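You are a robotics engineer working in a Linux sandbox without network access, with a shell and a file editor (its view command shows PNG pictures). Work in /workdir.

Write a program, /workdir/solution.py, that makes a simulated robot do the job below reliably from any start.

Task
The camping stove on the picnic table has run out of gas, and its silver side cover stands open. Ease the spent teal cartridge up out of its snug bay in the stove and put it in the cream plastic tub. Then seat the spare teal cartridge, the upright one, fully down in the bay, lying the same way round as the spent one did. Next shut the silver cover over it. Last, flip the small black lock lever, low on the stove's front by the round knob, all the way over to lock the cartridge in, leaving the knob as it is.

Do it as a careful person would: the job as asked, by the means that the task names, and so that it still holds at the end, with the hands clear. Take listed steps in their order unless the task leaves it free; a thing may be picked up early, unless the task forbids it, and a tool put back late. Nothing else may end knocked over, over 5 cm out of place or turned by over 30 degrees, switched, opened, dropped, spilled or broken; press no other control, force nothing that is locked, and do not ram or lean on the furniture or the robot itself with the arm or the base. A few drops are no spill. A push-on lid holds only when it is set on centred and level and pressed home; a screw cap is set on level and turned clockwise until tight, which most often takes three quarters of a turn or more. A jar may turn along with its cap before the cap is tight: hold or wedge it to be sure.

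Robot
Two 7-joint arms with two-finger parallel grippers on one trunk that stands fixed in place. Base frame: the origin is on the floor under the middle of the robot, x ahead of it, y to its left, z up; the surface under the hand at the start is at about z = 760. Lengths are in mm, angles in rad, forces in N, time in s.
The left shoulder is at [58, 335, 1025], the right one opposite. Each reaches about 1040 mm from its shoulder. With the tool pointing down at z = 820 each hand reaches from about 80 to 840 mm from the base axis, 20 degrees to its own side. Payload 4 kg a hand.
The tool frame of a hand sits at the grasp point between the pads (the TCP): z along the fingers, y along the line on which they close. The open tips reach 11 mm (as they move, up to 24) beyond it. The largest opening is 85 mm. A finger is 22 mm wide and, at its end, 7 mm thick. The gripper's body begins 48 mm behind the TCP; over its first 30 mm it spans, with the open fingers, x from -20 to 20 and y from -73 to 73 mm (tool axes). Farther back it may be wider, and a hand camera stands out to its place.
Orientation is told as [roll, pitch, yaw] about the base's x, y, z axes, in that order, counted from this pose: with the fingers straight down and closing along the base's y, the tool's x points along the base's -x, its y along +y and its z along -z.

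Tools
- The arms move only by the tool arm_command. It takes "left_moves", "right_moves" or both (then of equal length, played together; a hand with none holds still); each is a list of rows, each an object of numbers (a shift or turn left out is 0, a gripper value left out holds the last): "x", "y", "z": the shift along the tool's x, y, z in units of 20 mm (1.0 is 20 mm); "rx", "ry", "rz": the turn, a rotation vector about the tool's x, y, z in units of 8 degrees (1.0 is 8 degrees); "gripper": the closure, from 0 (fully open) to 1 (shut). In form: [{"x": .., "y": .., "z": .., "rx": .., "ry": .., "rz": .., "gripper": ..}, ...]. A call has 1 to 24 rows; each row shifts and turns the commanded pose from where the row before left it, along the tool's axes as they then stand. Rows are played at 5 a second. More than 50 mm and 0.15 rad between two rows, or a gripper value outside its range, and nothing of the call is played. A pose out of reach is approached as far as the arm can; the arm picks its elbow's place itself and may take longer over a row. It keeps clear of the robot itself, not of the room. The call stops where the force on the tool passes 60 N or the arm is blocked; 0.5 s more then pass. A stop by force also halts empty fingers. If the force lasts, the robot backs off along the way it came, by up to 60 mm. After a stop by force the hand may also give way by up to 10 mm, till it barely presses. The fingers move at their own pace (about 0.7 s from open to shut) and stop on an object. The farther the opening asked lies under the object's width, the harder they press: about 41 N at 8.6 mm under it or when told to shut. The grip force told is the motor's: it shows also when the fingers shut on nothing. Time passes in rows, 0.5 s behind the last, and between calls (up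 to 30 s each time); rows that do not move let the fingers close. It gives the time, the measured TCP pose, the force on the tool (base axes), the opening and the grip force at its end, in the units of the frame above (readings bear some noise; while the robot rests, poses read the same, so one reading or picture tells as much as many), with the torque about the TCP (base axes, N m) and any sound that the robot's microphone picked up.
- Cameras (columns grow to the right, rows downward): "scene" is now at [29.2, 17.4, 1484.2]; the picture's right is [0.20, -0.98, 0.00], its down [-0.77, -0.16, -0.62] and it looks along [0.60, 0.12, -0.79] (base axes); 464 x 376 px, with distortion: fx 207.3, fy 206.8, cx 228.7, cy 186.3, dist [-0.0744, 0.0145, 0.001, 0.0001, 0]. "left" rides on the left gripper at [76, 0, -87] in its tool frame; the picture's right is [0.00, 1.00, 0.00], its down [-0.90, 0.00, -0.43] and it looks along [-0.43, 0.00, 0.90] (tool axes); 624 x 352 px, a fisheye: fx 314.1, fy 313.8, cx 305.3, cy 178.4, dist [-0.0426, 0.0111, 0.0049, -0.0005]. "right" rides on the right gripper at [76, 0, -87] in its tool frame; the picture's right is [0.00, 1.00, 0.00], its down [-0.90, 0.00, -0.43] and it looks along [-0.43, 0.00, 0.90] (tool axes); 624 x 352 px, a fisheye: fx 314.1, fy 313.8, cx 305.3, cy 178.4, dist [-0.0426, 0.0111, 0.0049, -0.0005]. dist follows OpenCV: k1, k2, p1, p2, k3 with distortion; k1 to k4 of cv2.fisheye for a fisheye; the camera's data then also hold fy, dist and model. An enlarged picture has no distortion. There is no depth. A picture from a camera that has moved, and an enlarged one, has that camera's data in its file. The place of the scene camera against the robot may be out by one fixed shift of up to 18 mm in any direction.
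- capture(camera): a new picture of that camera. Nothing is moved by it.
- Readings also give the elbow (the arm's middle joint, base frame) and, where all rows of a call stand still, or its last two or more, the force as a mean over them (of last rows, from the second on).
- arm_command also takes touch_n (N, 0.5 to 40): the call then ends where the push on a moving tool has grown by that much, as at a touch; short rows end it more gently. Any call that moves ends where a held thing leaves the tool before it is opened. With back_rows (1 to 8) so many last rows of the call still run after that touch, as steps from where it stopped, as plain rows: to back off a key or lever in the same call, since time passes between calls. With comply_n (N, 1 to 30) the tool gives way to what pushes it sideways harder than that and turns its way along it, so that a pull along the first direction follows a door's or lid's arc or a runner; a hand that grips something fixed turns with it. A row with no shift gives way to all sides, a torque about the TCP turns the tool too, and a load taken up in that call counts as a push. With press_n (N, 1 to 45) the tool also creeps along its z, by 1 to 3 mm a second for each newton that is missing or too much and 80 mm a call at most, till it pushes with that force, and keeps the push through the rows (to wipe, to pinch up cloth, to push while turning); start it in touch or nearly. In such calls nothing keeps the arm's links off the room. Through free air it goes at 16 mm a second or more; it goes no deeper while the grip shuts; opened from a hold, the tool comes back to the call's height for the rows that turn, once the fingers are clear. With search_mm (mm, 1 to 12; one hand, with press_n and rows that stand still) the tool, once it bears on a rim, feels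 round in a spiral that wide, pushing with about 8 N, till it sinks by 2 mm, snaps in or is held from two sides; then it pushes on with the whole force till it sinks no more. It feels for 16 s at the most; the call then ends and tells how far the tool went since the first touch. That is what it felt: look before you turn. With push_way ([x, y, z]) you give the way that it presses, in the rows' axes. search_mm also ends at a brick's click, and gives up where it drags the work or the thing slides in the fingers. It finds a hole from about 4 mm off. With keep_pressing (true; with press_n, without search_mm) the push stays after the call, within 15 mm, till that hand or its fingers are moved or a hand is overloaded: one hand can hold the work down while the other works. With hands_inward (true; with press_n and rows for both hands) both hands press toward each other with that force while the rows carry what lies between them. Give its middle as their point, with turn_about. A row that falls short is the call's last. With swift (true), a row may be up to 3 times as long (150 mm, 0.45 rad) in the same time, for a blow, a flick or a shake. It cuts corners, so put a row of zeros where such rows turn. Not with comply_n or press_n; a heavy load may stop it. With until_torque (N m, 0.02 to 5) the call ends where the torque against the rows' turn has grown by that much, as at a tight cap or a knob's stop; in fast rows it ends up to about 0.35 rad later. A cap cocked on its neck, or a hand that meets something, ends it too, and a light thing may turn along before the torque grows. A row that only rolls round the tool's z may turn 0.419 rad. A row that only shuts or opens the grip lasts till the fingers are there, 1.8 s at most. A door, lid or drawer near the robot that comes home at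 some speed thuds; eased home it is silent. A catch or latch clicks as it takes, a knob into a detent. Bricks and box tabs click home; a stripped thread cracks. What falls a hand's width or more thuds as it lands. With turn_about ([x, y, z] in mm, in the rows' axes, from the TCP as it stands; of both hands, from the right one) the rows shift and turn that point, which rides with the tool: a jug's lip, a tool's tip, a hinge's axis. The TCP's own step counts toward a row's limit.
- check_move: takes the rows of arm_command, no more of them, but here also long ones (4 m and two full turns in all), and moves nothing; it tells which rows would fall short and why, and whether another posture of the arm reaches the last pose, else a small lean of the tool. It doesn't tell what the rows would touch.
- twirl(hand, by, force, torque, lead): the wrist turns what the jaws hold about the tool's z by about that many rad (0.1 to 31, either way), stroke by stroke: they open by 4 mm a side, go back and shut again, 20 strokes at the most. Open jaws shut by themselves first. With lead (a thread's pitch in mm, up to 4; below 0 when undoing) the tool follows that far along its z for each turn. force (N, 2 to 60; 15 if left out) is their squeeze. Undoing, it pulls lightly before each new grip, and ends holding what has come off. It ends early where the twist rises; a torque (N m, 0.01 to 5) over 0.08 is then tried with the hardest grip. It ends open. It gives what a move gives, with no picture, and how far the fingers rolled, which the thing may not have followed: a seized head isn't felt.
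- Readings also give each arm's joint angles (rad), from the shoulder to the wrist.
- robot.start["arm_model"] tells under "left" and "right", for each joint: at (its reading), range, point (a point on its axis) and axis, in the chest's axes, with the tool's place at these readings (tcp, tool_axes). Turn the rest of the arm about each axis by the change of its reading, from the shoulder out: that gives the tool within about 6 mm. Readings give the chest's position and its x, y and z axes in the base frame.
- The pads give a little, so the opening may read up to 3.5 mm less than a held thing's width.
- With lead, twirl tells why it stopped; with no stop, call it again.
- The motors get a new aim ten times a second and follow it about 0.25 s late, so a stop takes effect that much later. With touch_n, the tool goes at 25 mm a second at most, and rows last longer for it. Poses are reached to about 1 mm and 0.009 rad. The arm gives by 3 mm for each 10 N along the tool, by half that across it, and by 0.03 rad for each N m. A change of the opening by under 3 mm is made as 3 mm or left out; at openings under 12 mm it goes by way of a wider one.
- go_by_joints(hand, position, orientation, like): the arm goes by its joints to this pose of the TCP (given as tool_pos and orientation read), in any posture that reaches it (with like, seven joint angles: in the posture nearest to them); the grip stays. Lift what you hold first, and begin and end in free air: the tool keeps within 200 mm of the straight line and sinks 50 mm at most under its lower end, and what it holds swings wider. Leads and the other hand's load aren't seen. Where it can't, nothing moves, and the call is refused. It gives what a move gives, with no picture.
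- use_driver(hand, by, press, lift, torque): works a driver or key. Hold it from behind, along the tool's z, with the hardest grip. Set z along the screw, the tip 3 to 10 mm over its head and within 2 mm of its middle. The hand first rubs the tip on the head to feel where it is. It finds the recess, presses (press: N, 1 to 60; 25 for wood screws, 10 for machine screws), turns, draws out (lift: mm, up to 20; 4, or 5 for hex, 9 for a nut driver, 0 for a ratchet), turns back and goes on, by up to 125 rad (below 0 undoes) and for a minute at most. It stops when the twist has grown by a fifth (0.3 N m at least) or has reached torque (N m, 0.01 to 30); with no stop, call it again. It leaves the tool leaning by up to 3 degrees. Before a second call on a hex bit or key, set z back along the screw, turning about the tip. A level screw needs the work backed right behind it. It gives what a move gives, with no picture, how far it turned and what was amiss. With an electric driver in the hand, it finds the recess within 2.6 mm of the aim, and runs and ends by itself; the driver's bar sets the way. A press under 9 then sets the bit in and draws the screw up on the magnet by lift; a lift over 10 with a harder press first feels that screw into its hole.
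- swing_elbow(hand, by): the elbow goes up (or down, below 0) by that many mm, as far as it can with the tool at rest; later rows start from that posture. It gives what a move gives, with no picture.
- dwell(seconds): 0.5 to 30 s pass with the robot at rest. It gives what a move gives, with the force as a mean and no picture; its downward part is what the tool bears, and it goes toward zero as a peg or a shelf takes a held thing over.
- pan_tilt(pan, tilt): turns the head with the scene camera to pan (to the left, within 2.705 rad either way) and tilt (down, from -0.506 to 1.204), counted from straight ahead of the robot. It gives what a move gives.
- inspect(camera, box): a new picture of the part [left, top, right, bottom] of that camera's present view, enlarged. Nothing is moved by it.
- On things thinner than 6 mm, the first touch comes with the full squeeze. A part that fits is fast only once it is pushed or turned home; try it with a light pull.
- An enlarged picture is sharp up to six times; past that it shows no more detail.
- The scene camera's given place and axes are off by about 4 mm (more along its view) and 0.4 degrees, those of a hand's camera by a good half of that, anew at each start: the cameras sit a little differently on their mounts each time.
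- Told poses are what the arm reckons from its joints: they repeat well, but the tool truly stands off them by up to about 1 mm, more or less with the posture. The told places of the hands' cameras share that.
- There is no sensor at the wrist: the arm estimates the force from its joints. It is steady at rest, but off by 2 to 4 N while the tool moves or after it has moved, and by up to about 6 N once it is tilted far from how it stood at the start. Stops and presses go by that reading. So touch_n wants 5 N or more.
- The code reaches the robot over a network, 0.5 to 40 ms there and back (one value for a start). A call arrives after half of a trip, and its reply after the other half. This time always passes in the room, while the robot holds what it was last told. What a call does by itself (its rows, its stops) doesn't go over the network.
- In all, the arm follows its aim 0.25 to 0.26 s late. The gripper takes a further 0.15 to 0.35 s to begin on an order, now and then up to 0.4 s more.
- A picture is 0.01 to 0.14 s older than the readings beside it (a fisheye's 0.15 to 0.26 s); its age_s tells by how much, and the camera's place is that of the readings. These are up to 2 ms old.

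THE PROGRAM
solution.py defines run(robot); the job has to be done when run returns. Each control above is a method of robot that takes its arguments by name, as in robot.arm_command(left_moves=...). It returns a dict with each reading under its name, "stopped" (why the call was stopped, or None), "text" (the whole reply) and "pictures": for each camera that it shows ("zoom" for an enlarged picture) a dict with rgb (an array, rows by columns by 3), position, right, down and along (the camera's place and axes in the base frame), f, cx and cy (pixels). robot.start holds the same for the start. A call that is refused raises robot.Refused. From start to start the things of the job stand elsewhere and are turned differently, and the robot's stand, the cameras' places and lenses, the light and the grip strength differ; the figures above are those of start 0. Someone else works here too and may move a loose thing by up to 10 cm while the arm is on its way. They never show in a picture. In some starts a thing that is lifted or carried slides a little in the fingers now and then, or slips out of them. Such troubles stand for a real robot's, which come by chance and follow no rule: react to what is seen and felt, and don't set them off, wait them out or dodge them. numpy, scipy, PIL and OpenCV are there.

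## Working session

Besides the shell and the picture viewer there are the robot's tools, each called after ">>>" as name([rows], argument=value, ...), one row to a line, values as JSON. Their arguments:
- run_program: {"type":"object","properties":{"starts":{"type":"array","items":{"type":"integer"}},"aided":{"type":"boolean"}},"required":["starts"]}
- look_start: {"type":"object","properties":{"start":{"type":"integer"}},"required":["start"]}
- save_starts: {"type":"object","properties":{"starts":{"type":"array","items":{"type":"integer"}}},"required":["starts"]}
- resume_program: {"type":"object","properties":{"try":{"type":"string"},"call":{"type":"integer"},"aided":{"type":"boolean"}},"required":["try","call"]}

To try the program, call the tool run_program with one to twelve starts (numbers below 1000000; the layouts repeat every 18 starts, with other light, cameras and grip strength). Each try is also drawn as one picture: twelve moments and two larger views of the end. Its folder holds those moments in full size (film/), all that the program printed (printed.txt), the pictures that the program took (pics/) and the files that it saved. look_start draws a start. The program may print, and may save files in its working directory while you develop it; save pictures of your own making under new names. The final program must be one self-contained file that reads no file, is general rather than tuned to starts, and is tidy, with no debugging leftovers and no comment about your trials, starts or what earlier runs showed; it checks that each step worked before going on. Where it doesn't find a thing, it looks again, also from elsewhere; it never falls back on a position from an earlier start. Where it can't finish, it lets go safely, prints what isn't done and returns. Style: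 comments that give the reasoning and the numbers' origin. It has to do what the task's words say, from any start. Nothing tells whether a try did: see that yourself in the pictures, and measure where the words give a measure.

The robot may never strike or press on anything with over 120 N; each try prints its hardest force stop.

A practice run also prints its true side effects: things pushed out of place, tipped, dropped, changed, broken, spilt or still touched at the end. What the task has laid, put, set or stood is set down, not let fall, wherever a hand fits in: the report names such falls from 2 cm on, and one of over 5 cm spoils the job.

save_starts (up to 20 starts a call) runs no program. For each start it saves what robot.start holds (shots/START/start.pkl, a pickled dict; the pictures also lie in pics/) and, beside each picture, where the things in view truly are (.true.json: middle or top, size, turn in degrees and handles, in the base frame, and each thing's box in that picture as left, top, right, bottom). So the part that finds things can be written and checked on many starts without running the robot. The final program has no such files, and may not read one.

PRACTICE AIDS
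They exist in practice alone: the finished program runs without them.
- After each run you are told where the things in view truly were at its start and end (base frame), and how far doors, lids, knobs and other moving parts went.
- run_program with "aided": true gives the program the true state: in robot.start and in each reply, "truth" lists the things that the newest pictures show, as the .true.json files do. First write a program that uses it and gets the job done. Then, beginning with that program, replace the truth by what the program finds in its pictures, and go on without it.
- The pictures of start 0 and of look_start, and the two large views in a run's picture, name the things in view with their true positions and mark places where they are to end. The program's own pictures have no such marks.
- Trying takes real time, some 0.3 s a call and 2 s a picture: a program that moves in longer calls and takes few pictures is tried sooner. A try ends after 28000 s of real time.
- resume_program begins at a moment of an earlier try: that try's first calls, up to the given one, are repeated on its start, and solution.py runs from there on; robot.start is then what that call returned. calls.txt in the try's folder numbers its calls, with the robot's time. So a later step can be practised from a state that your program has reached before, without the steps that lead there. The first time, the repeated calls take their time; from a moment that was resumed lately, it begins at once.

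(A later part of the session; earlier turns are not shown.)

```bash
cd /workdir; cat src/f_job.py
```

```text
# ---------------------------------------------------------------------------
# The cameras.
# ---------------------------------------------------------------------------
class Eyes:
    """Takes pictures, and corrects the cameras' told places by what has been learnt about them."""

    def __init__(self, robot):
        self.robot = robot
        self.scene_shift = np.zeros(3)  # along the base's axes
        self.right_shift = np.zeros(3)  # along that camera's own axes

    def look(self, camera):
        self.robot.dwell(seconds=0.5)  # a picture may be a quarter of a second old
        view = View(self.robot.capture(camera=camera)["pictures"][camera])
        view.eye += {"scene": self.scene_shift, "right": self.right_shift @ view.axes, "left": 0}[camera]
        return view

    def zoom(self, whole, point, radius):
        """The part of the scene camera's view that is within radius mm of a point, enlarged."""
        half = radius * whole.focal[0] / np.linalg.norm(point - whole.eye)
        middle = np.clip(whole.project(point), half, whole.size - half)
        box = np.append(middle - half, middle + half).astype(int).tolist()
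        view = View(self.robot.inspect(camera="scene", box=box)["pictures"]["zoom"])
        view.eye += self.scene_shift
        return view

    def sweep(self):
        """Views of the scene camera: as the head is, then with it turned, for as long as more are wanted."""
        yield self.look("scene")
        for pan in (0.8, -0.3, 0.3):
            self.robot.pan_tilt(pan=pan, tilt=0.9)
            yield self.look("scene")


# ---------------------------------------------------------------------------
# Grips. The bay leaves 10 mm beside a can and a finger is 7 mm thick, so there
# the right hand can only pinch it with its tips. That is too weak to carry or
# turn it, so the left hand takes it over with a deep grip.
# ---------------------------------------------------------------------------
def deep_grip(height, lean, depth):
    """A can in the tool's frame, held that far from its base by a hand that leans toward the nozzle.

    Its axis is depth mm beyond the TCP; the tips are 18 mm beyond, past its widest part.
    """
    axis = turn("y", lean) @ [1, 0, 0]
    return Can([0, 0, depth] - height * axis, axis)


def swivelled(grip, by):
    """A grip after the can has swung down by so many degrees about the middle of the pads."""
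    pads, spin = np.array([0, 0, 8]), turn("y", by)
    return grip.carried(pads - spin @ pads, spin)


def lean_of(grip):
    return math.degrees(math.atan2(-grip.axis[2], grip.axis[0]))


def hand_pose(grip, can, toward):
    """The tool's pose that has this can in this grip, the fingers pointing round it toward that side."""
    axes = tool_frame(toward, can.axis) @ tool_frame([0, 0, 1], grip.axis).T
    return can.base - axes @ grip.base, axes


def grasp_pose(grip, can, angle):
    """The same for fingers that come from this angle round the can; on a lying can, 0 is from above."""
    return hand_pose(grip, can, turn_about(can.axis, angle) @ (heading(0) if can.upright else -UP))


def backed(pose, by):
    return pose[0] - by * pose[1][:, 2], pose[1]


# The high grip leaves room for the right hand at the balance point, and stands a can on
# the tub's floor with the hand over the rim; the can may swivel in it. In the low grip it
# cannot, since its shoulder rests on the palm; that is the one to lay a can in the bay.
HIGH_GRIP, LOW_GRIP = deep_grip(133, 45, 6), deep_grip(108, 35, 10)
# For a can that has fallen where neither fits. They are near its balance point, so it does not swivel.
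MAKESHIFT_GRIPS = [deep_grip(100, lean, 10) for lean in (15, -5, -25)]

ALL_ROUND = range(-180, 180, 15)  # the sides that a hand may come from, in degrees
PINCH_GAP = 69.0   # 1.5 mm of play on both sides of the can
PINCH_ROLL = 5.0   # degrees: one tip is 6 mm down beside the can when the other meets the wall
PINCH_LIFT = 45.0  # frees the can's middle from the walls, and is no far fall
PINCH_TILT = 12.0  # degrees, nozzle up: keeps the left hand's camera off the valve housing
SLOT_SIDE = CAN_RADIUS - BAY_HALF_WIDTH  # y of a can that lies against the right wall
CARRY_Z = 880.0  # 25 mm over the burner and the valve housing
HOVER_Z = TABLE_Z + TUB_HEIGHT + 50  # a carried can's base clears the tub even if it has slid

# Where the right hand looks at the stove from (stove's frame): from above, with
# the camera before the bay and behind it, and from the cover's side.
FRONT_VIEW = np.array([-50, 0, 1010]), DOWNWARD
BACK_VIEW = np.array([25, 0, 1010]), FACING
SIDE_VIEW = np.array([25, -150, 1010]), turn("x", 45) @ FACING

# The table, the things at its far end, the robot's own stand and its mast.
ROOM = [Block([250, -900, 600], [2000, 900, TABLE_Z]), Block([980, -900, 600], [2000, 900, 1100]),
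        Block([-150, -420, 850], [130, 420, 900]), Post([0, 0], 45, 1600)]
# Where things may be that have not been found, the arms stay over the tallest of them.
UNKNOWN = Block([250, -900, 600], [2000, 900, 980])


# ---------------------------------------------------------------------------
# The job.
# ---------------------------------------------------------------------------
class Job:
    def __init__(self, robot):
        self.eyes, self.refused = Eyes(robot), robot.Refused
        self.left, self.right = Arm(robot, "left"), Arm(robot, "right")
        self.stove = self.tub = self.pot = self.spare_place = None
        self.cans = {}  # "spent" and "spare": where each was last seen at rest
        self.in_hand = None  # which of them was taken up last
        self.surveyed = False
        self.glare = False  # whether the right camera's pictures are washed out

    # ---- Getting about ----
    def obstacles(self, arm, *but):
        """All that an arm has to keep clear of, but for the things named."""
        things = {"arm": [(self.right if arm is self.left else self.left).body()], "room": ROOM}
        if not self.surveyed:
            things["unknown"] = [UNKNOWN]
        else:
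            things.update({name: [can.obstacle()] for name, can in self.cans.items()
                           if name != self.in_hand or self.left.held is None})
            things["stove"] = self.stove.obstacles()
            things["tub"] = [Post(self.tub, TUB_RADII[1] + 2, TABLE_Z + TUB_HEIGHT)]
            # The pot's handles stand out by 30 mm.
            things["pot"] = [] if self.pot is None else [Post(self.pot, POT_RADIUS + 31, POT_TOP)]
        return [obstacle for name, parts in things.items() if name not in but for obstacle in parts]

    def park(self, *arms):
        """Put arms out to the sides, where they hide nothing from the scene camera."""
        for arm in arms:
            place = np.array([330, 620 if arm is self.left else -620, 1150])
            if np.linalg.norm(arm.position - place) > 10:
                arm.travel({yaw: [(place, turn("z", yaw) @ DOWNWARD)] for yaw in range(0, 360, 30)},
                           self.obstacles(arm), [UNKNOWN])

    def withdraw(self, arm):
        """Draw a hand that is down among the things back from them; an empty one then opens."""
        if arm.position[2] < 950:
            arm.shift(90 * UP if arm.held else -80 * arm.axes[:, 2], speed=80)
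        if arm.held is None and arm.gap < 83:
            arm.set_gap(85)

    def on_stove(self, position, axes):
        return self.stove.at(position), self.stove.axes @ axes

    def go_to(self, viewpoint):
        if not self.right.is_at(*self.on_stove(*viewpoint)):
            self.right.travel({0: [self.on_stove(*viewpoint)]}, self.obstacles(self.right))

    def view_from(self, viewpoint):
        """A near view of the stove, with the right hand left at a viewpoint."""
        if not (self.glare and self.surveyed):
            self.go_to(viewpoint)
            return self.eyes.look("right")
        # Glare turns the labels white, so the scene camera stands in, with the hand out of its way.
        self.go_to(SIDE_VIEW)
        view = self.stove_close_up(self.eyes.look("scene"))
        self.go_to(viewpoint)
        return view

    def watch_stove(self, viewpoint, edges=OPEN_EDGES):
        """A view from there that brings the stove's place up to date. If the stove was
        not where it was thought to be, the hand goes after it and looks again."""
        for _ in range(3):
            view = self.view_from(viewpoint)
            self.see_stove(view, edges)
            if self.right.is_at(*self.on_stove(*viewpoint)):
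                break
        return view

    def stove_close_up(self, whole):
        return self.eyes.zoom(whole, self.stove.at(0, 100, WALL_TOP), 260)

    def view_down_on(self, point):
        """A view of the left camera from 350 mm over the table. It looks aslant, so the hand stands back."""
        over = np.append(point[:2], TABLE_Z + 270)
        options = {(yaw, back): [(over - back * heading(yaw), turn("z", yaw) @ DOWNWARD)]
                   for yaw in range(0, 360, 30) for back in (50, 130)}
        self.left.travel(options, self.obstacles(self.left), [UNKNOWN])
        return self.eyes.look("left")

    def table_views(self):
        """Views of the table for as long as more are wanted: from the head, then from over the things."""
        self.park(self.left, self.right)
        for view in self.eyes.sweep():
            self.see_tub(view)
            pot = find_pot(view)
            self.pot = self.pot if pot is None else pot
            yield view
        for place in (self.spare_place, self.tub, self.stove.at(BURNER)):
            yield self.view_down_on(place)

    # ---- Finding the things ----
    def survey(self):
        """Find all things, and learn how the right hand's and the scene camera really sit."""
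        self.eyes.scene_shift = self.eyes.right_shift = np.zeros(3)
        self.park(self.left, self.right)
        for whole in self.eyes.sweep():
            self.tub, support = find_tub(whole, WORK_LOW, WORK_HIGH)
            fits = sorted((can_of_blob(whole, blob) for _, blob in teal_patches(whole)), key=lambda fit: fit[1])
            self.cans = {"spare" if can.upright else "spent": can for can, _ in fits}
            if support > 0.6 and len(self.cans) == 2:
                break
        else:
            raise Setback("the tub and the two cartridges are not all in view")
        # The lying can tells roughly how the stove stands; its knob is on the robot's side.
        lying = self.cans["spent"]
        self.stove = Stove(*lying.at(sum(LABEL) / 2)[:2], math.degrees(math.atan(lying.axis[1] / lying.axis[0])))
        close_up = self.stove_close_up(whole)
        self.measure_stove()
        self.cans["spent"] = self.stove.seated_can()
        self.eyes.scene_shift = self.scene_error(close_up)
        whole.eye += self.eyes.scene_shift
        self.pot = find_pot(whole)
        self.see_tub(whole)
        self.spare_place = self.cans["spare"].base
        self.surveyed = True

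    def measure_stove(self):
        """Fit the stove to two views from opposite sides, in which the camera's own error is opposite too."""
        views, poses = [], []
        for viewpoint in (FRONT_VIEW, BACK_VIEW):
            views.append(self.watch_stove(viewpoint))
            poses.append(self.stove.pose)
        if np.linalg.norm(poses[0] - poses[1]) > 18:
            raise Setback("the stove has been moved")
        fit = refine(lambda values, view: Stove(*values[:3]).outline() - values[3:] @ view.axes,
                     [*np.mean(poses, 0), 0, 0, 0], [5, 5, 2, 3, 3, 3], views, "light", (6, 4, 2, 2))
        self.stove, self.eyes.right_shift = Stove(*fit[:3]), fit[3:]
        self.glare = all(view.washed_out for view in views)

    def scene_error(self, close_up):
        """The scene camera is off by as much as it sees the measured stove out of place."""
        def outline(shift, _=None):
            return self.stove.outline() - shift

        # The can gives first guesses, for it lies within 6 mm of the bay's middle.
        can = self.stove.seated_can()
        errors = can.base - fit_can(close_up, can, np.eye(3)[:2], spread=25)[0].base + grid([-6, -6], [6, 6], 6)
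        ray = unit(can.middle - close_up.eye)
        shifts = [refine(outline, error - (error @ ray) * ray, [8, 8, 8], [close_up], "light", (5, 3, 2, 2))
                  for error in errors]
        supports = [close_up.support("light", outline(shift), 2) for shift in shifts]
        shift = shifts[np.argmax(supports)]
        note('scene shift', shift, max(supports))
        # The stated 18 mm and the mount's play would not explain more than 40.
        if max(supports) < 0.45 or np.linalg.norm(shift) > 40:
            raise Setback("the stove has been moved")
        return shift

    def see_stove(self, view, edges):
        """Bring the stove's place up to date; it is loose, so it is sought 130 mm around."""
        left = self.left
        for thing in [left.body()] + ([left.carried().obstacle()] if left.held else []):
            edges = edges[~thing.hide(self.stove.outline(edges)[:, 0], view.eye)]
        if len(edges) < 15:
            raise Setback("the stove is hidden")
        stove, support = fit_stove(view, self.stove, edges)
        if support < 0.6:
            stove, support = max((stove, support), find_stove(view, self.stove, 130, edges), key=lambda fit: fit[1])
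        note('stove', stove.pose - self.stove.pose, round(support, 2), len(edges))
        if support < 0.4:
            raise Setback("the stove is not in view")
        self.stove = stove

    def see_tub(self, view):
        """Bring the tub's place up to date in the same way. True if it is in view."""
        tub, support = find_tub(view, self.tub - 130, self.tub + 130)
        note('tub', tub, round(support, 2))
        if support > 0.45:
            self.tub = tub
        return support > 0.45

    def look_into_bay(self):
        """The can that is in or on the bay, if there is one."""
        view = self.watch_stove(BACK_VIEW)
        seated = self.stove.seated_can()
        can, support = fit_can(view, seated, [self.stove.back, self.stove.left], spread=20)
        note('bay', self.stove.local(can.base), round(support, 2))
        # Its label is 10 mm off its middle, so only one way round does it lie between the lips.
        can = min(can, can.flipped(), key=lambda one: np.linalg.norm(one.middle - seated.middle))
        # A can that is not seated fits badly so.
        loose = None if support > 0.7 else self.can_near(view, seated.middle, 130, max(0.35, support + 0.1))
        return can if loose is None and support > 0.4 else loose

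    def can_near(self, view, point, radius, least=0.35):
        """The can within a radius of a point that is seen best, if there is one with that much support."""
        fits = [can_of_blob(view, blob) for _, blob in teal_patches(view)]
        note('near', [(can.middle, can.axis, round(support, 2)) for can, support in fits])
        fits = [fit for fit in fits if fit[1] > least and np.linalg.norm(fit[0].middle - point) < radius]
< truncated lines 294-407 >
...ALANCE))[0]
        # The slot beside the can is 3 mm wider than the finger, so nearby places are tried too.
        for aside in (0, -1.5, 1.5, -3):
            balance = stove.at(along, SLOT_SIDE + aside, SEATED_Z)
            goal = balance - (tip_reach(PINCH_GAP) + 4) * axes[:, 2]  # the walls stop the tips 4 mm short
            if right.gap > PINCH_GAP + 5:
                right.move(goal + 45 * UP, axes)
            right.move(goal + 10 * UP, touch=10)
            if right.stopped:
                raise Setback("the right hand met something over the bay")
            right.set_gap(PINCH_GAP)  # rolls the can to the right wall
            right.move(goal - 5 * UP, speed=8, touch=10)
            note('pinch', aside, right.position - goal)
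            # A tip that has landed on the left wall stops 6 mm early.
            if right.position[2] < goal[2] + 4:
                break
        else:
            raise Setback("the fingers do not get down beside the cartridge")
        right.set_gap(0)
        if not 60 < right.gap < 68:
            raise Setback("the right hand missed the cartridge")
        return Can(balance - BALANCE * can.axis, can.axis)

    def lift_out(self, name):
        """Ease a can out of the bay with the right hand and pass it to the left one."""
        left, right = self.left, self.right
        can = self.pinch(self.cans[name])
        down, axes = right.aim
        # It goes up midway between the lips, so that neither end catches.
        slide = (MIDDLE_X - self.stove.local(can.middle)[0]) * self.stove.back
        tilt = turn_about(np.cross(can.axis, UP), PINCH_TILT)
        lifted = can.moved(slide + PINCH_LIFT * UP, tilt)
        try:
            # The left hand waits close by, so that the pinch has to hold only briefly. It
            # leans a little to one side, where the arms have more room for each other.
            options = self.grasp_options(lifted, HIGH_GRIP, 120, (-30, -20, -15, 15, 20, 30))
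            angle = left.travel(options, self.obstacles(left, name, "arm") + [right.body(slide + PINCH_LIFT * UP)],
                                [right.body(), can.obstacle()])
            left.move(*backed(options[angle][1], 50), speed=80)
            right.held = can.relative(down, axes)
            right.follow([(down + slide + 2 * UP, axes), (down + slide + 20 * UP, axes),
                          (lifted.middle + tilt @ (down - can.middle), tilt @ axes)], speed=25)
            self.close_on(options[angle][1], HIGH_GRIP)
        except Setback:
            self.withdraw(left)
            if right.held:
                right.follow([(down + slide + rise * UP, axes) for rise in (20, 0)], touch=10)
            raise
        finally:
            right.held = None
            right.set_gap(85)
        right.shift(-100 * right.axes[:, 2], speed=120)
        right.travel({0: [self.on_stove(*SIDE_VIEW)]}, self.obstacles(right) + [lifted.obstacle()])

    # ---- Putting a can down ----
    def release(self, gap):
        """Let go of the can, which now stands or lies, and draw the left hand back."""
        left = self.left
        self.cans[self.in_hand], left.held = left.carried(), None
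        left.set_gap(gap)
        left.shift(-90 * left.axes[:, 2], speed=80)
        self.withdraw(left)

    def upright_pose(self, foot, z, angle):
        """The left hand's pose that has its can upright over a place, with the base at height z."""
        return hand_pose(self.left.held, Can([foot[0], foot[1], z], UP), heading(angle))

    def bring_over(self, feet, angles):
        """Carry the can upright over one of these places, with the fingers heading one of these ways. Gives both."""
        options = {(tuple(foot), angle): [self.upright_pose(foot, z, angle) for z in (HOVER_Z, TABLE_Z)]
                   for foot in feet for angle in angles}
        return self.left.travel(options, self.obstacles(self.left, "tub"), self.obstacles(self.left))

    def stand(self, foot, floor, angle):
        """Lower the can till its base touches, and let go if that was on the floor."""
        left = self.left
        left.move(*self.upright_pose(foot, HOVER_Z - 30, angle), speed=80)
        left.move(*self.upright_pose(foot, floor - 20, angle), touch=8)
        note('floor', left.carried().base)
        if left.carried().base[2] > floor + 25:
            left.move(*self.upright_pose(foot, HOVER_Z, angle), speed=80)
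            raise Setback("the cartridge met something on its way down")
        self.release(85)

    def stand_in_tub(self):
        angles = ALL_ROUND
        for _ in range(5):
            aimed_at, angle = self.bring_over([self.tub], angles)
            # From here the left camera sees only the can; the scene camera sees it and the tub.
            whole = self.eyes.look("scene")
            if not (self.see_tub(whole) and self.see_grip(self.eyes.zoom(whole, self.left.carried().middle, 150))):
                # The arm may be in the way, so it comes from another side.
                angles = [other for other in angles if heading(other) @ heading(angle) < 0.8]
            elif np.linalg.norm(self.tub - aimed_at) < 20:
                return self.stand(self.tub, TUB_FLOOR, angle)
        raise Setback("the cartridge is not seen over the tub")

    def let_go(self):
        """Stand a can that is still in the hand on a free spot between the things, which is on the table."""
        if self.left.held:
            corners = np.array([self.stove.at(BURNER), self.tub, self.spare_place])
            spots = np.random.default_rng(0).dirichlet([1, 1, 1], 300) @ corners * [1, 1, 0] + SEATED_Z * UP
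            room = np.min([thing.distance(spots) for thing in self.obstacles(self.left, "arm", "room")], 0)
            spot, angle = self.bring_over(spots[room > min(80, 0.7 * room.max())][:12], ALL_ROUND[::2])
            self.see_grip(self.eyes.zoom(self.eyes.look("scene"), self.left.carried().middle, 150))
            self.stand(spot, TABLE_Z, angle)

    def laying_pose(self, grip, steeper=0):
        """The left hand's pose that has the can's base on the bay's floor.

        The fingers do not fit into the bay, so the nozzle is raised just so far that they
        stay over its walls, or by so many degrees more. The base passes the clamp's lip at 6 mm.
        """
        def pose_at(degrees):
            sin, cos = math.sin(math.radians(degrees)), math.cos(math.radians(degrees))
            base = self.stove.at(BACK_LIP - 6 - CAN_RADIUS * sin, 0, BAY_FLOOR + CAN_RADIUS * cos)
            return hand_pose(grip, Can(base, sin * UP - cos * self.stove.back), -UP)

        for slope in np.arange(5, 30, 0.5):
            position, axes = pose_at(slope)
            # The lower corner of a tip, which is 22 mm wide.
            if position[2] + tip_reach(2 * CAN_RADIUS) * axes[2, 2] - 11 * abs(axes[2, 0]) > WALL_TOP:
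                break
        return pose_at(slope + steeper)

    def laying_poses(self, *rises):
        """The way down into the bay: with the base that high over its floor, then on it, then with the can laid.

        A can that has swung down is landed steeper by half its swing, and the floor swivels it back.
        """
        swing = self.swing()
        position, axes = self.laying_pose(self.left.held, steeper=swing / 2)
        laid = self.laying_pose(swivelled(self.left.held, -swing))
        return [(position + rise * UP, axes) for rise in (*rises, 0)] + [laid]

    def swing(self):
        """How far the can has swung past a lean of 38 degrees, with which the camera just clears the valve housing."""
        return max(0, lean_of(self.left.held) - 38)

    def lay_in_bay(self):
        """Lower the can into the bay base first, watched from the side by the right hand."""
        left = self.left
        self.watch_stove(SIDE_VIEW)
        # 120 mm up, a can that has swung down unseen still clears the clamp.
        left.travel({0: self.laying_poses(120)}, self.obstacles(left, "stove"), self.stove.obstacles())
        for rise in (80, 75):
            self.watch_stove(SIDE_VIEW)
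            # The hand hides its can from the head; in glare, the label's shaded side has to do.
            if not self.see_grip(self.eyes.look("right"), least=0.35 if self.glare else 0.5):
                raise Setback("the cartridge in the hand is not in view")
            if lean_of(left.held) > 85:  # in line with the fingers, it would be pushed end on, not swivelled back
                raise Setback("the cartridge hangs too steeply to be laid")
            left.move(*self.laying_poses(rise)[0], speed=80)
        landing, (goal, axes) = self.laying_poses()
        left.follow([landing, (goal - 6 * UP, axes)], speed=25, touch=10)
        left.held = swivelled(left.held, -self.swing())
        self.see_grip(self.eyes.look("right"))  # a can that is down is half hidden; one that has caught is seen
        # Let go, the can sinks level with its middle straight down.
        x, _, z = self.stove.local(left.carried().middle)
        note('laid', left.position - goal, x, z, left.carried().axis)
        if z > SEATED_Z + 24 or abs(x - MIDDLE_X) > 9:
            left.shift(100 * UP, speed=60)
            raise Setback("the cartridge did not go into the bay")
        self.release(78)

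    # ---- Pressing with the shut right fingertips ----
    def tip_pose(self, tip, axes):
        """The pose that puts the shut fingertips at a point of the stove's frame."""
        return backed(self.on_stove(tip, axes), tip_reach(0))

    def tip_height(self):
        return self.right.position[2] + tip_reach(0) * self.right.axes[2, 2]

    def press(self, tip, axes, stroke):
        """Press down a part that may stand as far off as stroke (stove's frame). True if it stopped the tips at tip."""
        right = self.right
        right.move(*self.tip_pose(tip + stroke, axes), speed=80)
        # A light, slow press eases it home; a stiff part takes up to 40 N. Arm and fingers
        # give by up to 0.6 mm for each N, so the aim lies that far beyond the stop.
        for force, speed in ((15, 3), (40, 12)):
            right.follow([self.tip_pose(tip - depth * UP, axes) for depth in (0, 0.6 * force + 5)], speed, touch=force)
            short = self.tip_height() - tip[2]
            note('press', force, round(short, 1), bool(right.stopped))
            if not 2.5 < short < stroke[2] - 5:
                break
        right.move(*self.tip_pose(tip + (stroke[2] + 35) * UP, axes), speed=80)
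        return abs(short) < 3.5

    # ---- The steps. Each starts from what it sees, so that it can be tried again. ----
    def bin_spent(self):
        if self.left.held is None:
            if self.in_tub(self.locate("spent")):
                return
            self.take("spent", [HIGH_GRIP, LOW_GRIP, *MAKESHIFT_GRIPS])
        if lean_of(self.left.held) < 27:
            # Leaning so little, the hand would meet the tub's rim. The bay lets it grip anew.
            self.lay_in_bay()
            raise Setback("the spent cartridge needs a better grip")
        self.stand_in_tub()
        if not self.in_tub(self.locate("spent")):
            raise Setback("the spent cartridge is not in the tub")

    def seat_spare(self):
        def seated():
            can = self.locate("spare")
            return self.in_bay(can) and can.axis @ self.stove.back < 0

        if self.left.held is not None or not seated():
            if self.left.held is None:
                self.take("spare", [LOW_GRIP, *MAKESHIFT_GRIPS])
            for _ in range(2):
                if self.left.held:
                    self.attempt(self.lay_in_bay, tries=1)
            self.let_go()  # a can that has twice not gone in is stood on the table, to be gripped anew
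            if not seated():
                raise Setback("the spare cartridge does not lie in the bay")
        self.right.set_gap(0)
        top = np.append(self.stove.local(self.cans["spare"].middle)[:2], SEATED_Z + CAN_RADIUS)
        if not self.press(top, FACING, 18 * UP):
            raise Setback("the spare cartridge is not fully down")

    def shut_cover(self):
        """Push the cover over from outside, on an arc round its hinge, and press it down."""
        right = self.right
        self.watch_stove(BACK_VIEW, BURNER_EDGES)
        right.set_gap(0)
        # The cover stands at 115 degrees; its outer face is met at about 150, 80 mm from the hinge.
        outside = HINGE + [0, -100, 45]
        arc = [HINGE + turn("x", angle) @ [0, 80, 0] for angle in range(145, 30, -10)]
        right.move(*self.tip_pose(outside + 100 * UP, FACING))
        right.move(*self.tip_pose(outside + 45 * UP, FACING), speed=80)
        right.move(*self.tip_pose(outside, FACING), touch=10)
        if right.stopped:
            raise Setback("the right hand met something beside the cover")
        right.follow([self.tip_pose(tip, FACING) for tip in arc], speed=50)
        # The last degrees are pressed on the handle, along its arc; on the round crown a rubber tip would jam.
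        right.shift(30 * UP, speed=50)
        self.press(HANDLE, FACING, [0, -14, 30])
        view = self.watch_stove(FRONT_VIEW, SHUT_EDGES)
        if not cover_is_shut(view, self.stove):
            raise Setback("the cover is not shut")

    def lock(self):
        """Press the lever's end down to its stop."""
        right = self.right
        self.watch_stove(FRONT_VIEW, SHUT_EDGES)
        right.set_gap(0)
        # The hand leans away from the housing over the lever, and a little to the
        # left: the right elbow cannot fold enough to bring it nearer to its shoulder.
        axes = turn("yx", [-10, -7]) @ DOWNWARD
        right.travel({0: [self.tip_pose(LEVER_END + rise * UP, axes) for rise in (110, 0)]},
                     self.obstacles(right, "stove"), self.stove.obstacles())
        if not self.press(LEVER_END, axes, 28 * UP):
            raise Setback("the lever has not gone over")

    def attempt(self, step, tries=7):
        """Try a step, and again after a setback. True if it has worked."""
        for _ in range(tries):
            try:
                self.withdraw(self.left)
                self.withdraw(self.right)
                step()
                return True
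            except (Setback, self.refused, ValueError) as setback:  # the last is a fit that breaks down
                print(f"Setback: {setback}.")
        return False


def run(robot):
    job = Job(robot)
    steps = [("find the things", job.survey), ("put the spent cartridge in the tub", job.bin_spent),
             ("seat the spare cartridge", job.seat_spare), ("shut the cover", job.shut_cover),
             ("flip the lock lever", job.lock)]
    while steps and job.attempt(steps[0][1]):
        del steps[0]
    job.attempt(job.let_go)
    job.attempt(lambda: job.park(job.left, job.right))
    print("Not done: " + "; ".join(name for name, _ in steps) + "." if steps else "Done.")
```

```bash
cd /workdir; cat src/a_base.py src/c_arm.py
```

```text
"""Swap the gas cartridge of the camping stove, shut its cover and lock it.

The things are found by fitting their outlines to pictures. The right hand pinches
the spent cartridge up out of the bay and passes it to the left hand, which stands
it in the tub and then lays the spare into the bay. The right fingertips press the
spare down, push the cover shut and press the lever over. Each step is checked by
sight or by touch, and is tried again from what is seen if it has not worked.

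Lengths are in mm, forces in N, and angles in degrees except those of the joints.
"""
import math

import cv2
import numpy as np
from scipy import ndimage
from scipy.optimize import least_squares
from scipy.sparse.csgraph import dijkstra
from scipy.spatial.transform import Rotation

# ---------------------------------------------------------------------------
# Geometry helpers. A rotation is a matrix whose columns are the frame's axes.
# ---------------------------------------------------------------------------
UP = np.array([0.0, 0.0, 1.0])
DOWNWARD = np.diag([-1.0, 1.0, -1.0])  # the tool at roll = pitch = yaw = 0
FACING = np.diag([1.0, -1.0, -1.0])    # turned half round, so that its camera faces the robot
TABLE_Z = 760.0                        # from the robot's description


class Setback(Exception):
    """A step did not work out; the text says why."""


def turn(axis, degrees):
    return Rotation.from_euler(axis, degrees, degrees=True).as_matrix()


def turn_about(axis, degrees):
    return Rotation.from_rotvec(np.radians(degrees) * unit(axis)).as_matrix()


def unit(v):
    v = np.asarray(v, float)
    return v / np.linalg.norm(v, axis=-1, keepdims=True)


def heading(degrees):
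    return np.array([math.cos(math.radians(degrees)), math.sin(math.radians(degrees)), 0.0])


def tool_frame(x, z):
    """The tool's axes with its fingers along z and its camera on the side of x."""
    z = unit(z)
    y = unit(np.cross(z, x))
    return np.column_stack([np.cross(y, z), y, z])


def tip_reach(gap):
    """How far the tips stand beyond the TCP at this opening.

    The fingers swing on links: 57 mm ones, 40.6 degrees off the tool's axis
    when open, give the stated 11 mm open and 24 mm shut.
    """
    spread = math.sin(math.radians(40.6)) - (85.0 - gap) / 2 / 57.0
    return 11.0 + 57.0 * (math.sqrt(1 - spread ** 2) - math.cos(math.radians(40.6)))


# ---------------------------------------------------------------------------
# One arm: straight moves by rows, long moves by joints.
# ---------------------------------------------------------------------------
NO_LOAD = np.zeros((0, 4))
EMPTY_GAP = 55.0  # fingers closer than this have no cartridge between them
LOST = "left the tool"  # how the robot tells that a thing has gone from between the fingers


class Arm:
    def __init__(self, robot, side):
        self.robot, self.side = robot, side
        self.chain = Chain(robot.start, side)
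        self.held = None  # the can in the hand, in the tool's frame
        self.take(robot.start)
        self.aim = self.position, self.axes

    def take(self, reply, by_joints=False):
        """Keep this arm's readings from a reply."""
        def read(name):
            return np.array(reply[f"{self.side}_{name}"], float)
        self.position = read("tool_pos")
        self.axes = Rotation.from_euler("xyz", read("orientation")).as_matrix() @ DOWNWARD
        self.joints, self.gap = read("joint angles"), float(read("finger_gap"))
        self.stopped = reply["stopped"]
        if self.stopped or by_joints:
            self.aim = self.position, self.axes  # the robot resets its commanded pose too
        if self.held is not None and (self.gap < EMPTY_GAP or LOST in reply["text"]):
            self.held = None
            raise Setback(f"the cartridge slipped out of the {self.side} hand")

    def command(self, rows, **options):
        self.take(self.robot.arm_command(**{f"{self.side}_moves": rows}, **options))

    def follow(self, poses, speed=200.0, touch=None):
        """Go straight from pose to pose at this speed (mm/s), or till a touch of so many N."""
        (position, axes), rows = self.aim, []
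        for goal, goal_axes in poses:
            twist = Rotation.from_matrix(axes.T @ goal_axes).as_rotvec()
            # Five rows a second, each under the limit of 0.15 rad.
            count = max(1, math.ceil(max(np.linalg.norm(goal - position) * 5 / speed,
                                         np.linalg.norm(twist) / 0.12)))
            for _ in range(count):
                values = np.append(axes.T @ (goal - position) / 20, np.degrees(twist) / 8) / count
                rows.append(dict(zip(("x", "y", "z", "rx", "ry", "rz"), values.tolist())))
                axes = axes @ Rotation.from_rotvec(twist / count).as_matrix()
            position = goal
        # Rows count from the commanded pose, not from the measured one.
        self.aim = position, axes
        for first in range(0, len(rows), 24):
            self.command(rows[first:first + 24], **({"touch_n": touch} if touch else {}))
            if self.stopped and LOST in self.stopped:  # the fingers only brushed something
                return self.follow(poses[-1:], speed, touch)
            if self.stopped and touch:
                return
            if self.stopped:
                raise Setback(f"the {self.side} arm was stopped: {self.stopped}")
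        # In contact the arm gives 3 mm per 10 N, so 18 mm at the force limit.
        if np.linalg.norm(self.position - position) > 18:
            self.aim = self.position, self.axes
            raise Setback(f"the {self.side} arm fell short")

    def move(self, position, axes=None, **options):
        self.follow([(position, self.aim[1] if axes is None else axes)], **options)

    def shift(self, by, **options):
        self.move(self.aim[0] + by, **options)

    def set_gap(self, gap):
        self.command([{"gripper": float(np.clip(1 - gap / 85, 0, 1))}])

    def carried(self):
        """The can in the hand, in the base frame."""
        return self.held.carried(self.position, self.axes)

    def body(self, shift=np.zeros(3)):
        """This arm as an obstacle for the other one."""
        centres, radii = self.chain.balls(self.joints[None], NO_LOAD)
        return Balls(centres[0] + shift, radii)

    def load(self):
        """Balls round the can in the hand. Held far from its balance point, it may swing down between the pads."""
        if self.held is None:
            return NO_LOAD
        swings = (0, 40, 80) if self.held.at(BALANCE) @ self.held.axis < -38 else (0,)
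        return np.vstack([self.held.carried(np.zeros(3), turn("y", angle)).balls() for angle in swings])

    def lift(self, z):
        """Raise the load, gently at first, till all of it is over this height."""
        load = self.load()
        rise = z - (self.position[2] + load[:, :3] @ self.axes[2] - load[:, 3]).min()
        self.shift(25 * UP, speed=50)
        self.shift(max(rise - 25, 25) * UP, speed=120)

    def room(self, q, obstacles, load):
        """How far (mm) the balls are from the obstacles (obstacles x postures x balls), and their radii."""
        centres, radii = self.chain.balls(q, load)
        return np.array([obstacle.distance(centres) for obstacle in obstacles]) - radii, radii

    def rate(self, poses, obstacles):
        """Postures for the first of a row of poses, with marks for how well they serve all."""
        q = self.chain.postures(*poses[0])
        if not len(q):
            return q, np.zeros(0)
        first, good = self.chain.solve(q, *poses[0])
        q, slack, room = first, np.inf, np.inf
        for pose in poses:
            q, reached = self.chain.solve(q, *pose)
            good &= reached
            slack = np.minimum(slack, self.chain.slack(q))
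            gaps, radii = self.room(q, obstacles, NO_LOAD)
            room = np.minimum(room, (gaps / radii).min((0, 2)))
        good &= (slack > 0.1) & (room > 0)
        # Half a radian to the limits is plenty, and so is a ball's own radius of room:
        # fingers have to come near things, elbows do not. Beyond that, short ways win.
        marks = (np.minimum(slack / 0.5, 1) + np.minimum(room, 1)
                 - 0.1 * np.linalg.norm(first - self.joints, axis=1))
        return first[good], marks[good]

    def route(self, goal, obstacles):
        """Postures that lead to the goal 25 mm clear of each obstacle, or as clear as both ends are."""
        ends, load = np.array([self.joints, goal]), self.load()
        wanted = np.minimum(25, self.room(ends, obstacles, load)[0].min((1, 2), keepdims=True) - 3)

        def to_spare(q):
            return (self.room(q, obstacles, load)[0] - wanted).min((0, 2))

        # Detours may pass through postures scattered round the direct way.
        scatter = np.random.default_rng(0).normal(0, 0.3, (1200, 7))
        vias = np.linspace(*ends, len(scatter)) + scatter
        vias = vias[(self.chain.slack(vias) > 0.15) & (to_spare(vias) > 15)]
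        nodes = np.vstack([ends, vias[::len(vias) // 150 + 1]])
        lengths = np.linalg.norm(nodes[:, None] - nodes, axis=2) + 0.2
        if self.held:
            # A load is carried low, in case it slips: 100 mm of needless height count as one radian.
            middles = ((nodes[:, None] + nodes) / 2).reshape(-1, 7)
            heights = self.chain.forward(middles)[0][:, 7, 2].reshape(lengths.shape)
            peaks = np.maximum(heights, heights.diagonal())
            lengths += np.maximum(peaks - heights.diagonal()[:2].max(), 0) / 100
        # Only the legs of the shortest way are tested; blocked ones are struck out.
        for _ in range(400):
            before = dijkstra(lengths, indices=0, return_predecessors=True)[1]
            if before[1] < 0:
                break
            way = [1]
            while way[0] != 0:
                way.insert(0, before[way[0]])
            blocked = [(a, b) for a, b in zip(way, way[1:]) if to_spare(np.linspace(nodes[a], nodes[b], 30)).min() < 0]
            if not blocked:
                return nodes[way[1:]]
            for a, b in blocked:
                lengths[a, b] = lengths[b, a] = 0
        return None

    def swing(self, goal, halvings=3):
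        """Go straight to a posture by the joints, in halves where that is too far for one call."""
        points, _, tool = self.chain.forward(np.linspace(self.joints, goal, 15))
        path = points[:, 7]
        # go_by_joints keeps within 200 mm of the chord and 50 mm under its lower end.
        strays = np.linalg.norm(path - np.linspace(path[0], path[-1], 15), axis=1).max()
        if halvings == 0 or strays < 120 and path[:, 2].min() > min(path[0, 2], path[-1, 2]) - 30:
            try:
                reply = self.robot.go_by_joints(
                    hand=self.side, position=path[-1].tolist(), like=goal.tolist(),
                    orientation=Rotation.from_matrix(tool[-1] @ DOWNWARD).as_euler("xyz").tolist())
            except self.robot.Refused:
                if halvings == 0:
                    raise
            else:
                self.take(reply, by_joints=True)
                if self.stopped:
                    raise Setback(f"the {self.side} arm was stopped: {self.stopped}")
                return
        self.swing((self.joints + goal) / 2, halvings - 1)
        self.swing(goal, halvings - 1)

    def choices(self, options, obstacles):
        """The best few ways to take one of the options, each as its key and its first posture.

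        options maps a key to a row of poses that the arm is to go through next.
        """
        rated = []
        for key, poses in options.items():
            postures, marks = self.rate(poses, obstacles)
            rated += [(marks[i], key, postures[i]) for i in np.argsort(-marks)[:max(3, 8 // len(options))]]
        return [entry[1:] for entry in sorted(rated, key=lambda entry: -entry[0])[:15]]

    def travel(self, options, obstacles, on_the_way=()):
        """Go to the first pose of the best option, and give that option's key.

        on_the_way are further obstacles, which the options' poses may touch.
        """
        for key, q in self.choices(options, obstacles):
            corners = self.route(q, [*obstacles, *on_the_way])
            if corners is None:
                continue
            try:
                for corner in corners:
                    self.swing(corner)
            except self.robot.Refused:  # the robot would come too near itself
                continue
            return key
        raise Setback(f"the {self.side} arm finds no free way")

    def is_at(self, position, axes):
        return np.linalg.norm(self.position - position) < 10 and np.abs(self.axes - axes).max() < 0.05
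```

```bash
cd /workdir; ls runs/043_start152 runs/043_start152/*/ | head -120; cat runs/043_start152/printed.txt; tail -80 runs/043_start152/calls.txt | cut -c1-220; cat build.sh lg.sh; cat src/z_log.py
```

```text
runs/043_start152:
calls.txt
film
film.png
pics
printed.txt
solution.py

runs/043_start152/film/:
00_0s.png
01_23s.png
02_44s.png
03_73s.png
04_95s.png
05_118s.png
06_142s.png
07_178s.png
08_228s.png
09_288s.png
10_361s.png
11_440s.png

runs/043_start152/pics/:
000_left.json
000_left.png
000_right.json
000_right.png
000_scene.json
000_scene.png
006_scene.json
006_scene.png
007_zoom.json
007_zoom.png
012_right.json
012_right.png
015_right.json
015_right.png
021_right.json
021_right.png
023_right.json
023_right.png
053_scene.json
053_scene.png
054_zoom.json
054_zoom.png
064_scene.json
064_scene.png
066_scene.json
066_scene.png
071_left.json
071_left.png
074_left.json
074_left.png
084_right.json
084_right.png
089_right.json
089_right.png
091_right.json
091_right.png
094_right.json
094_right.png
096_right.json
096_right.png
101_right.json
101_right.png
112_right.json
112_right.png
124_right.json
124_right.png
144_right.json
144_right.png
147_right.json
147_right.png
161_right.json
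161_right.png
175_right.json
175_right.png
188_right.json
188_right.png
202_right.json
202_right.png
215_right.json
215_right.png
229_right.json
229_right.png
Setback: the lever has not gone over.
Setback: the lever has not gone over.
Setback: the lever has not gone over.
Setback: the lever has not gone over.
Setback: the lever has not gone over.
Setback: the lever has not gone over.
Done.
125 248.4 s arm_command
126 253.5 s arm_command
127 255.0 s arm_command
128 256.5 s arm_command
129 258.2 s arm_command
130 260.5 s go_by_joints
131 261.5 s dwell
132 261.5 s capture
133 263.4 s arm_command
134 265.6 s go_by_joints
135 267.3 s arm_command
136 272.6 s arm_command
137 277.9 s arm_command
138 283.0 s arm_command
139 284.5 s arm_command
140 286.1 s arm_command
141 287.8 s arm_command
142 290.0 s go_by_joints
143 291.0 s dwell
144 291.0 s capture
145 292.6 s arm_command
146 294.8 s go_by_joints
147 296.5 s arm_command
148 301.8 s arm_command
149 307.1 s arm_command
150 312.2 s arm_command
151 313.7 s arm_command
152 315.2 s arm_command
153 316.9 s arm_command
154 319.3 s go_by_joints
155 320.3 s dwell
156 320.3 s capture
157 322.1 s arm_command
158 324.3 s go_by_joints
159 326.0 s arm_command
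160 331.3 s arm_command
161 336.6 s arm_command
162 341.7 s arm_command
163 343.2 s arm_command
164 344.7 s arm_command
165 346.4 s arm_command
166 348.7 s go_by_joints
167 349.7 s dwell
168 349.7 s capture
169 351.3 s arm_command
170 353.5 s go_by_joints
171 355.2 s arm_command
172 360.5 s arm_command
173 365.8 s arm_command
174 370.9 s arm_command
175 372.4 s arm_command
176 374.2 s arm_command
177 375.7 s arm_command
178 377.9 s go_by_joints
179 378.9 s dwell
180 379.0 s capture
181 380.9 s arm_command
182 383.1 s go_by_joints
183 384.9 s arm_command
184 390.2 s arm_command
185 395.5 s arm_command
186 400.6 s arm_command
187 402.1 s arm_command
188 403.8 s arm_command
189 405.5 s arm_command
190 407.8 s go_by_joints
191 408.8 s dwell
192 408.8 s capture
193 410.6 s arm_command
194 412.8 s go_by_joints
195 414.5 s arm_command
196 419.8 s arm_command
197 425.1 s arm_command
198 428.4 s arm_command
199 429.7 s arm_command
200 431.2 s arm_command
201 432.7 s arm_command
202 435.4 s go_by_joints
203 438.0 s go_by_joints
204 440.0 s go_by_joints
#!/bin/bash
# build.sh [dev]: dev keeps note() lines and adds the logger
cd /workdir
python3 - "$1" <<'P'
import sys,re
s='\n\n\n'.join(open(f'src/{n}.py').read().strip('\n') for n in ('a_base','b_kin','c_arm','d_view','e_find','f_job'))+'\n'
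if sys.argv[1] in ('dev','drop','slid','moved'): s+=open('src/z_log.py').read()+(open(f'src/z_{sys.argv[1]}.py').read() if sys.argv[1]!='dev' else '')
else: s=''.join(l for l in s.splitlines(True) if not l.lstrip().startswith('note('))
open('solution.py','w').write(s); compile(s,'solution.py','exec')
P
#!/bin/bash
# lg.sh run from to
sed -n "${2:-1},${3:-9999}p" runs/$1/log.txt | grep -v "capture\|inspect" | sed 's/stops so far[^N]*N//; s/the force on the tool changed.*/TOUCH/; s/^ *#//; s/\.[0-9] \(arm\|go_\)/ \1/' | cut -c1-${W:-140}


# ---- development only ----
import builtins, warnings
warnings.simplefilter('ignore')
_f = open('log.txt', 'w')
def note(*a): builtins.print(*a, file=_f, flush=True)
def print(*a): builtins.print(*a); note(*a)
class _Log:
    def __init__(s, r): s._r = r; s.start = r.start; s.Refused = r.Refused; s.last = r.start; s.rd = r.start; s._seen = set(); s.n = 0
    def __getattr__(s, n):
        f = getattr(s._r, n)
        def g(**k):
            try: L = f(**k)
            except s._r.Refused as e:
                note('  #', n, 'REFUSED', e); raise
            s.last = L; s.n += 1
            if 'left_tool_pos' in L:
                s.rd = L
                known = ('time', 'left_', 'right_', 'left j', 'right j', 'chest', 'head')
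                extra = [l.split('hand):')[-1][:70] for l in L['text'].split('\n') if not l.startswith(known)]
                for h in ('left', 'right'):
                    if k.get('hand') == h or h + '_moves' in k:
                        note(f'  #{s.n}', L['time'], n[:3], h[0], *L[h + '_tool_pos'], 'o', *np.round(np.degrees(L[h + '_orientation'])).astype(int), 'F', *L[h + '_wrist_force'], 'gap', L[h + '_finger_gap'], int(L[h + '_finger_force']), *extra)
            else: note(f'  #{s.n}', n, k.get('camera'))
            if n in ('capture', 'inspect'):
                import pickle
                pickle.dump(dict(pic=list(L['pictures'].values())[0], camera=k['camera'], kind=n, truth=L.get('truth'), rd={a: b for a, b in s.rd.items() if a.startswith(('left_', 'right_'))}), open(f'obs_{s.n:03d}.pkl', 'wb'))
            if 'truth' in L:
                now = {}
                for t in L['truth']:
                    if t['name'] in ('butane cartridge', 'mixing tub', 'butane stove'):
                        d = t['name'][7:10] + str([int(v) for v in t['centre']]) + f" y{t['yaw']:.0f} t{t['tilt']}"
                        e = ''
                        for h in ('left', 'right'):
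                            A = Rotation.from_euler('xyz', s.rd[h + '_orientation']).as_matrix() @ DOWNWARD
                            v = (np.array(t['centre']) - s.rd[h + '_tool_pos']) @ A
                            if np.linalg.norm(v) < 80 and 50 < s.rd[h + '_finger_gap'] < 70: e += f' in {h[0]}{np.round(v).astype(int).tolist()}'
                        now[d] = e
                new = [a + now[a] for a in now if a not in s._seen]
                if new: note('  #     TRUE', *new)
                s._seen |= set(now)
            return L
        return g
_run = run
def run(robot):
    np.set_printoptions(precision=2, suppress=True, linewidth=170)
    _run(_Log(robot))
```

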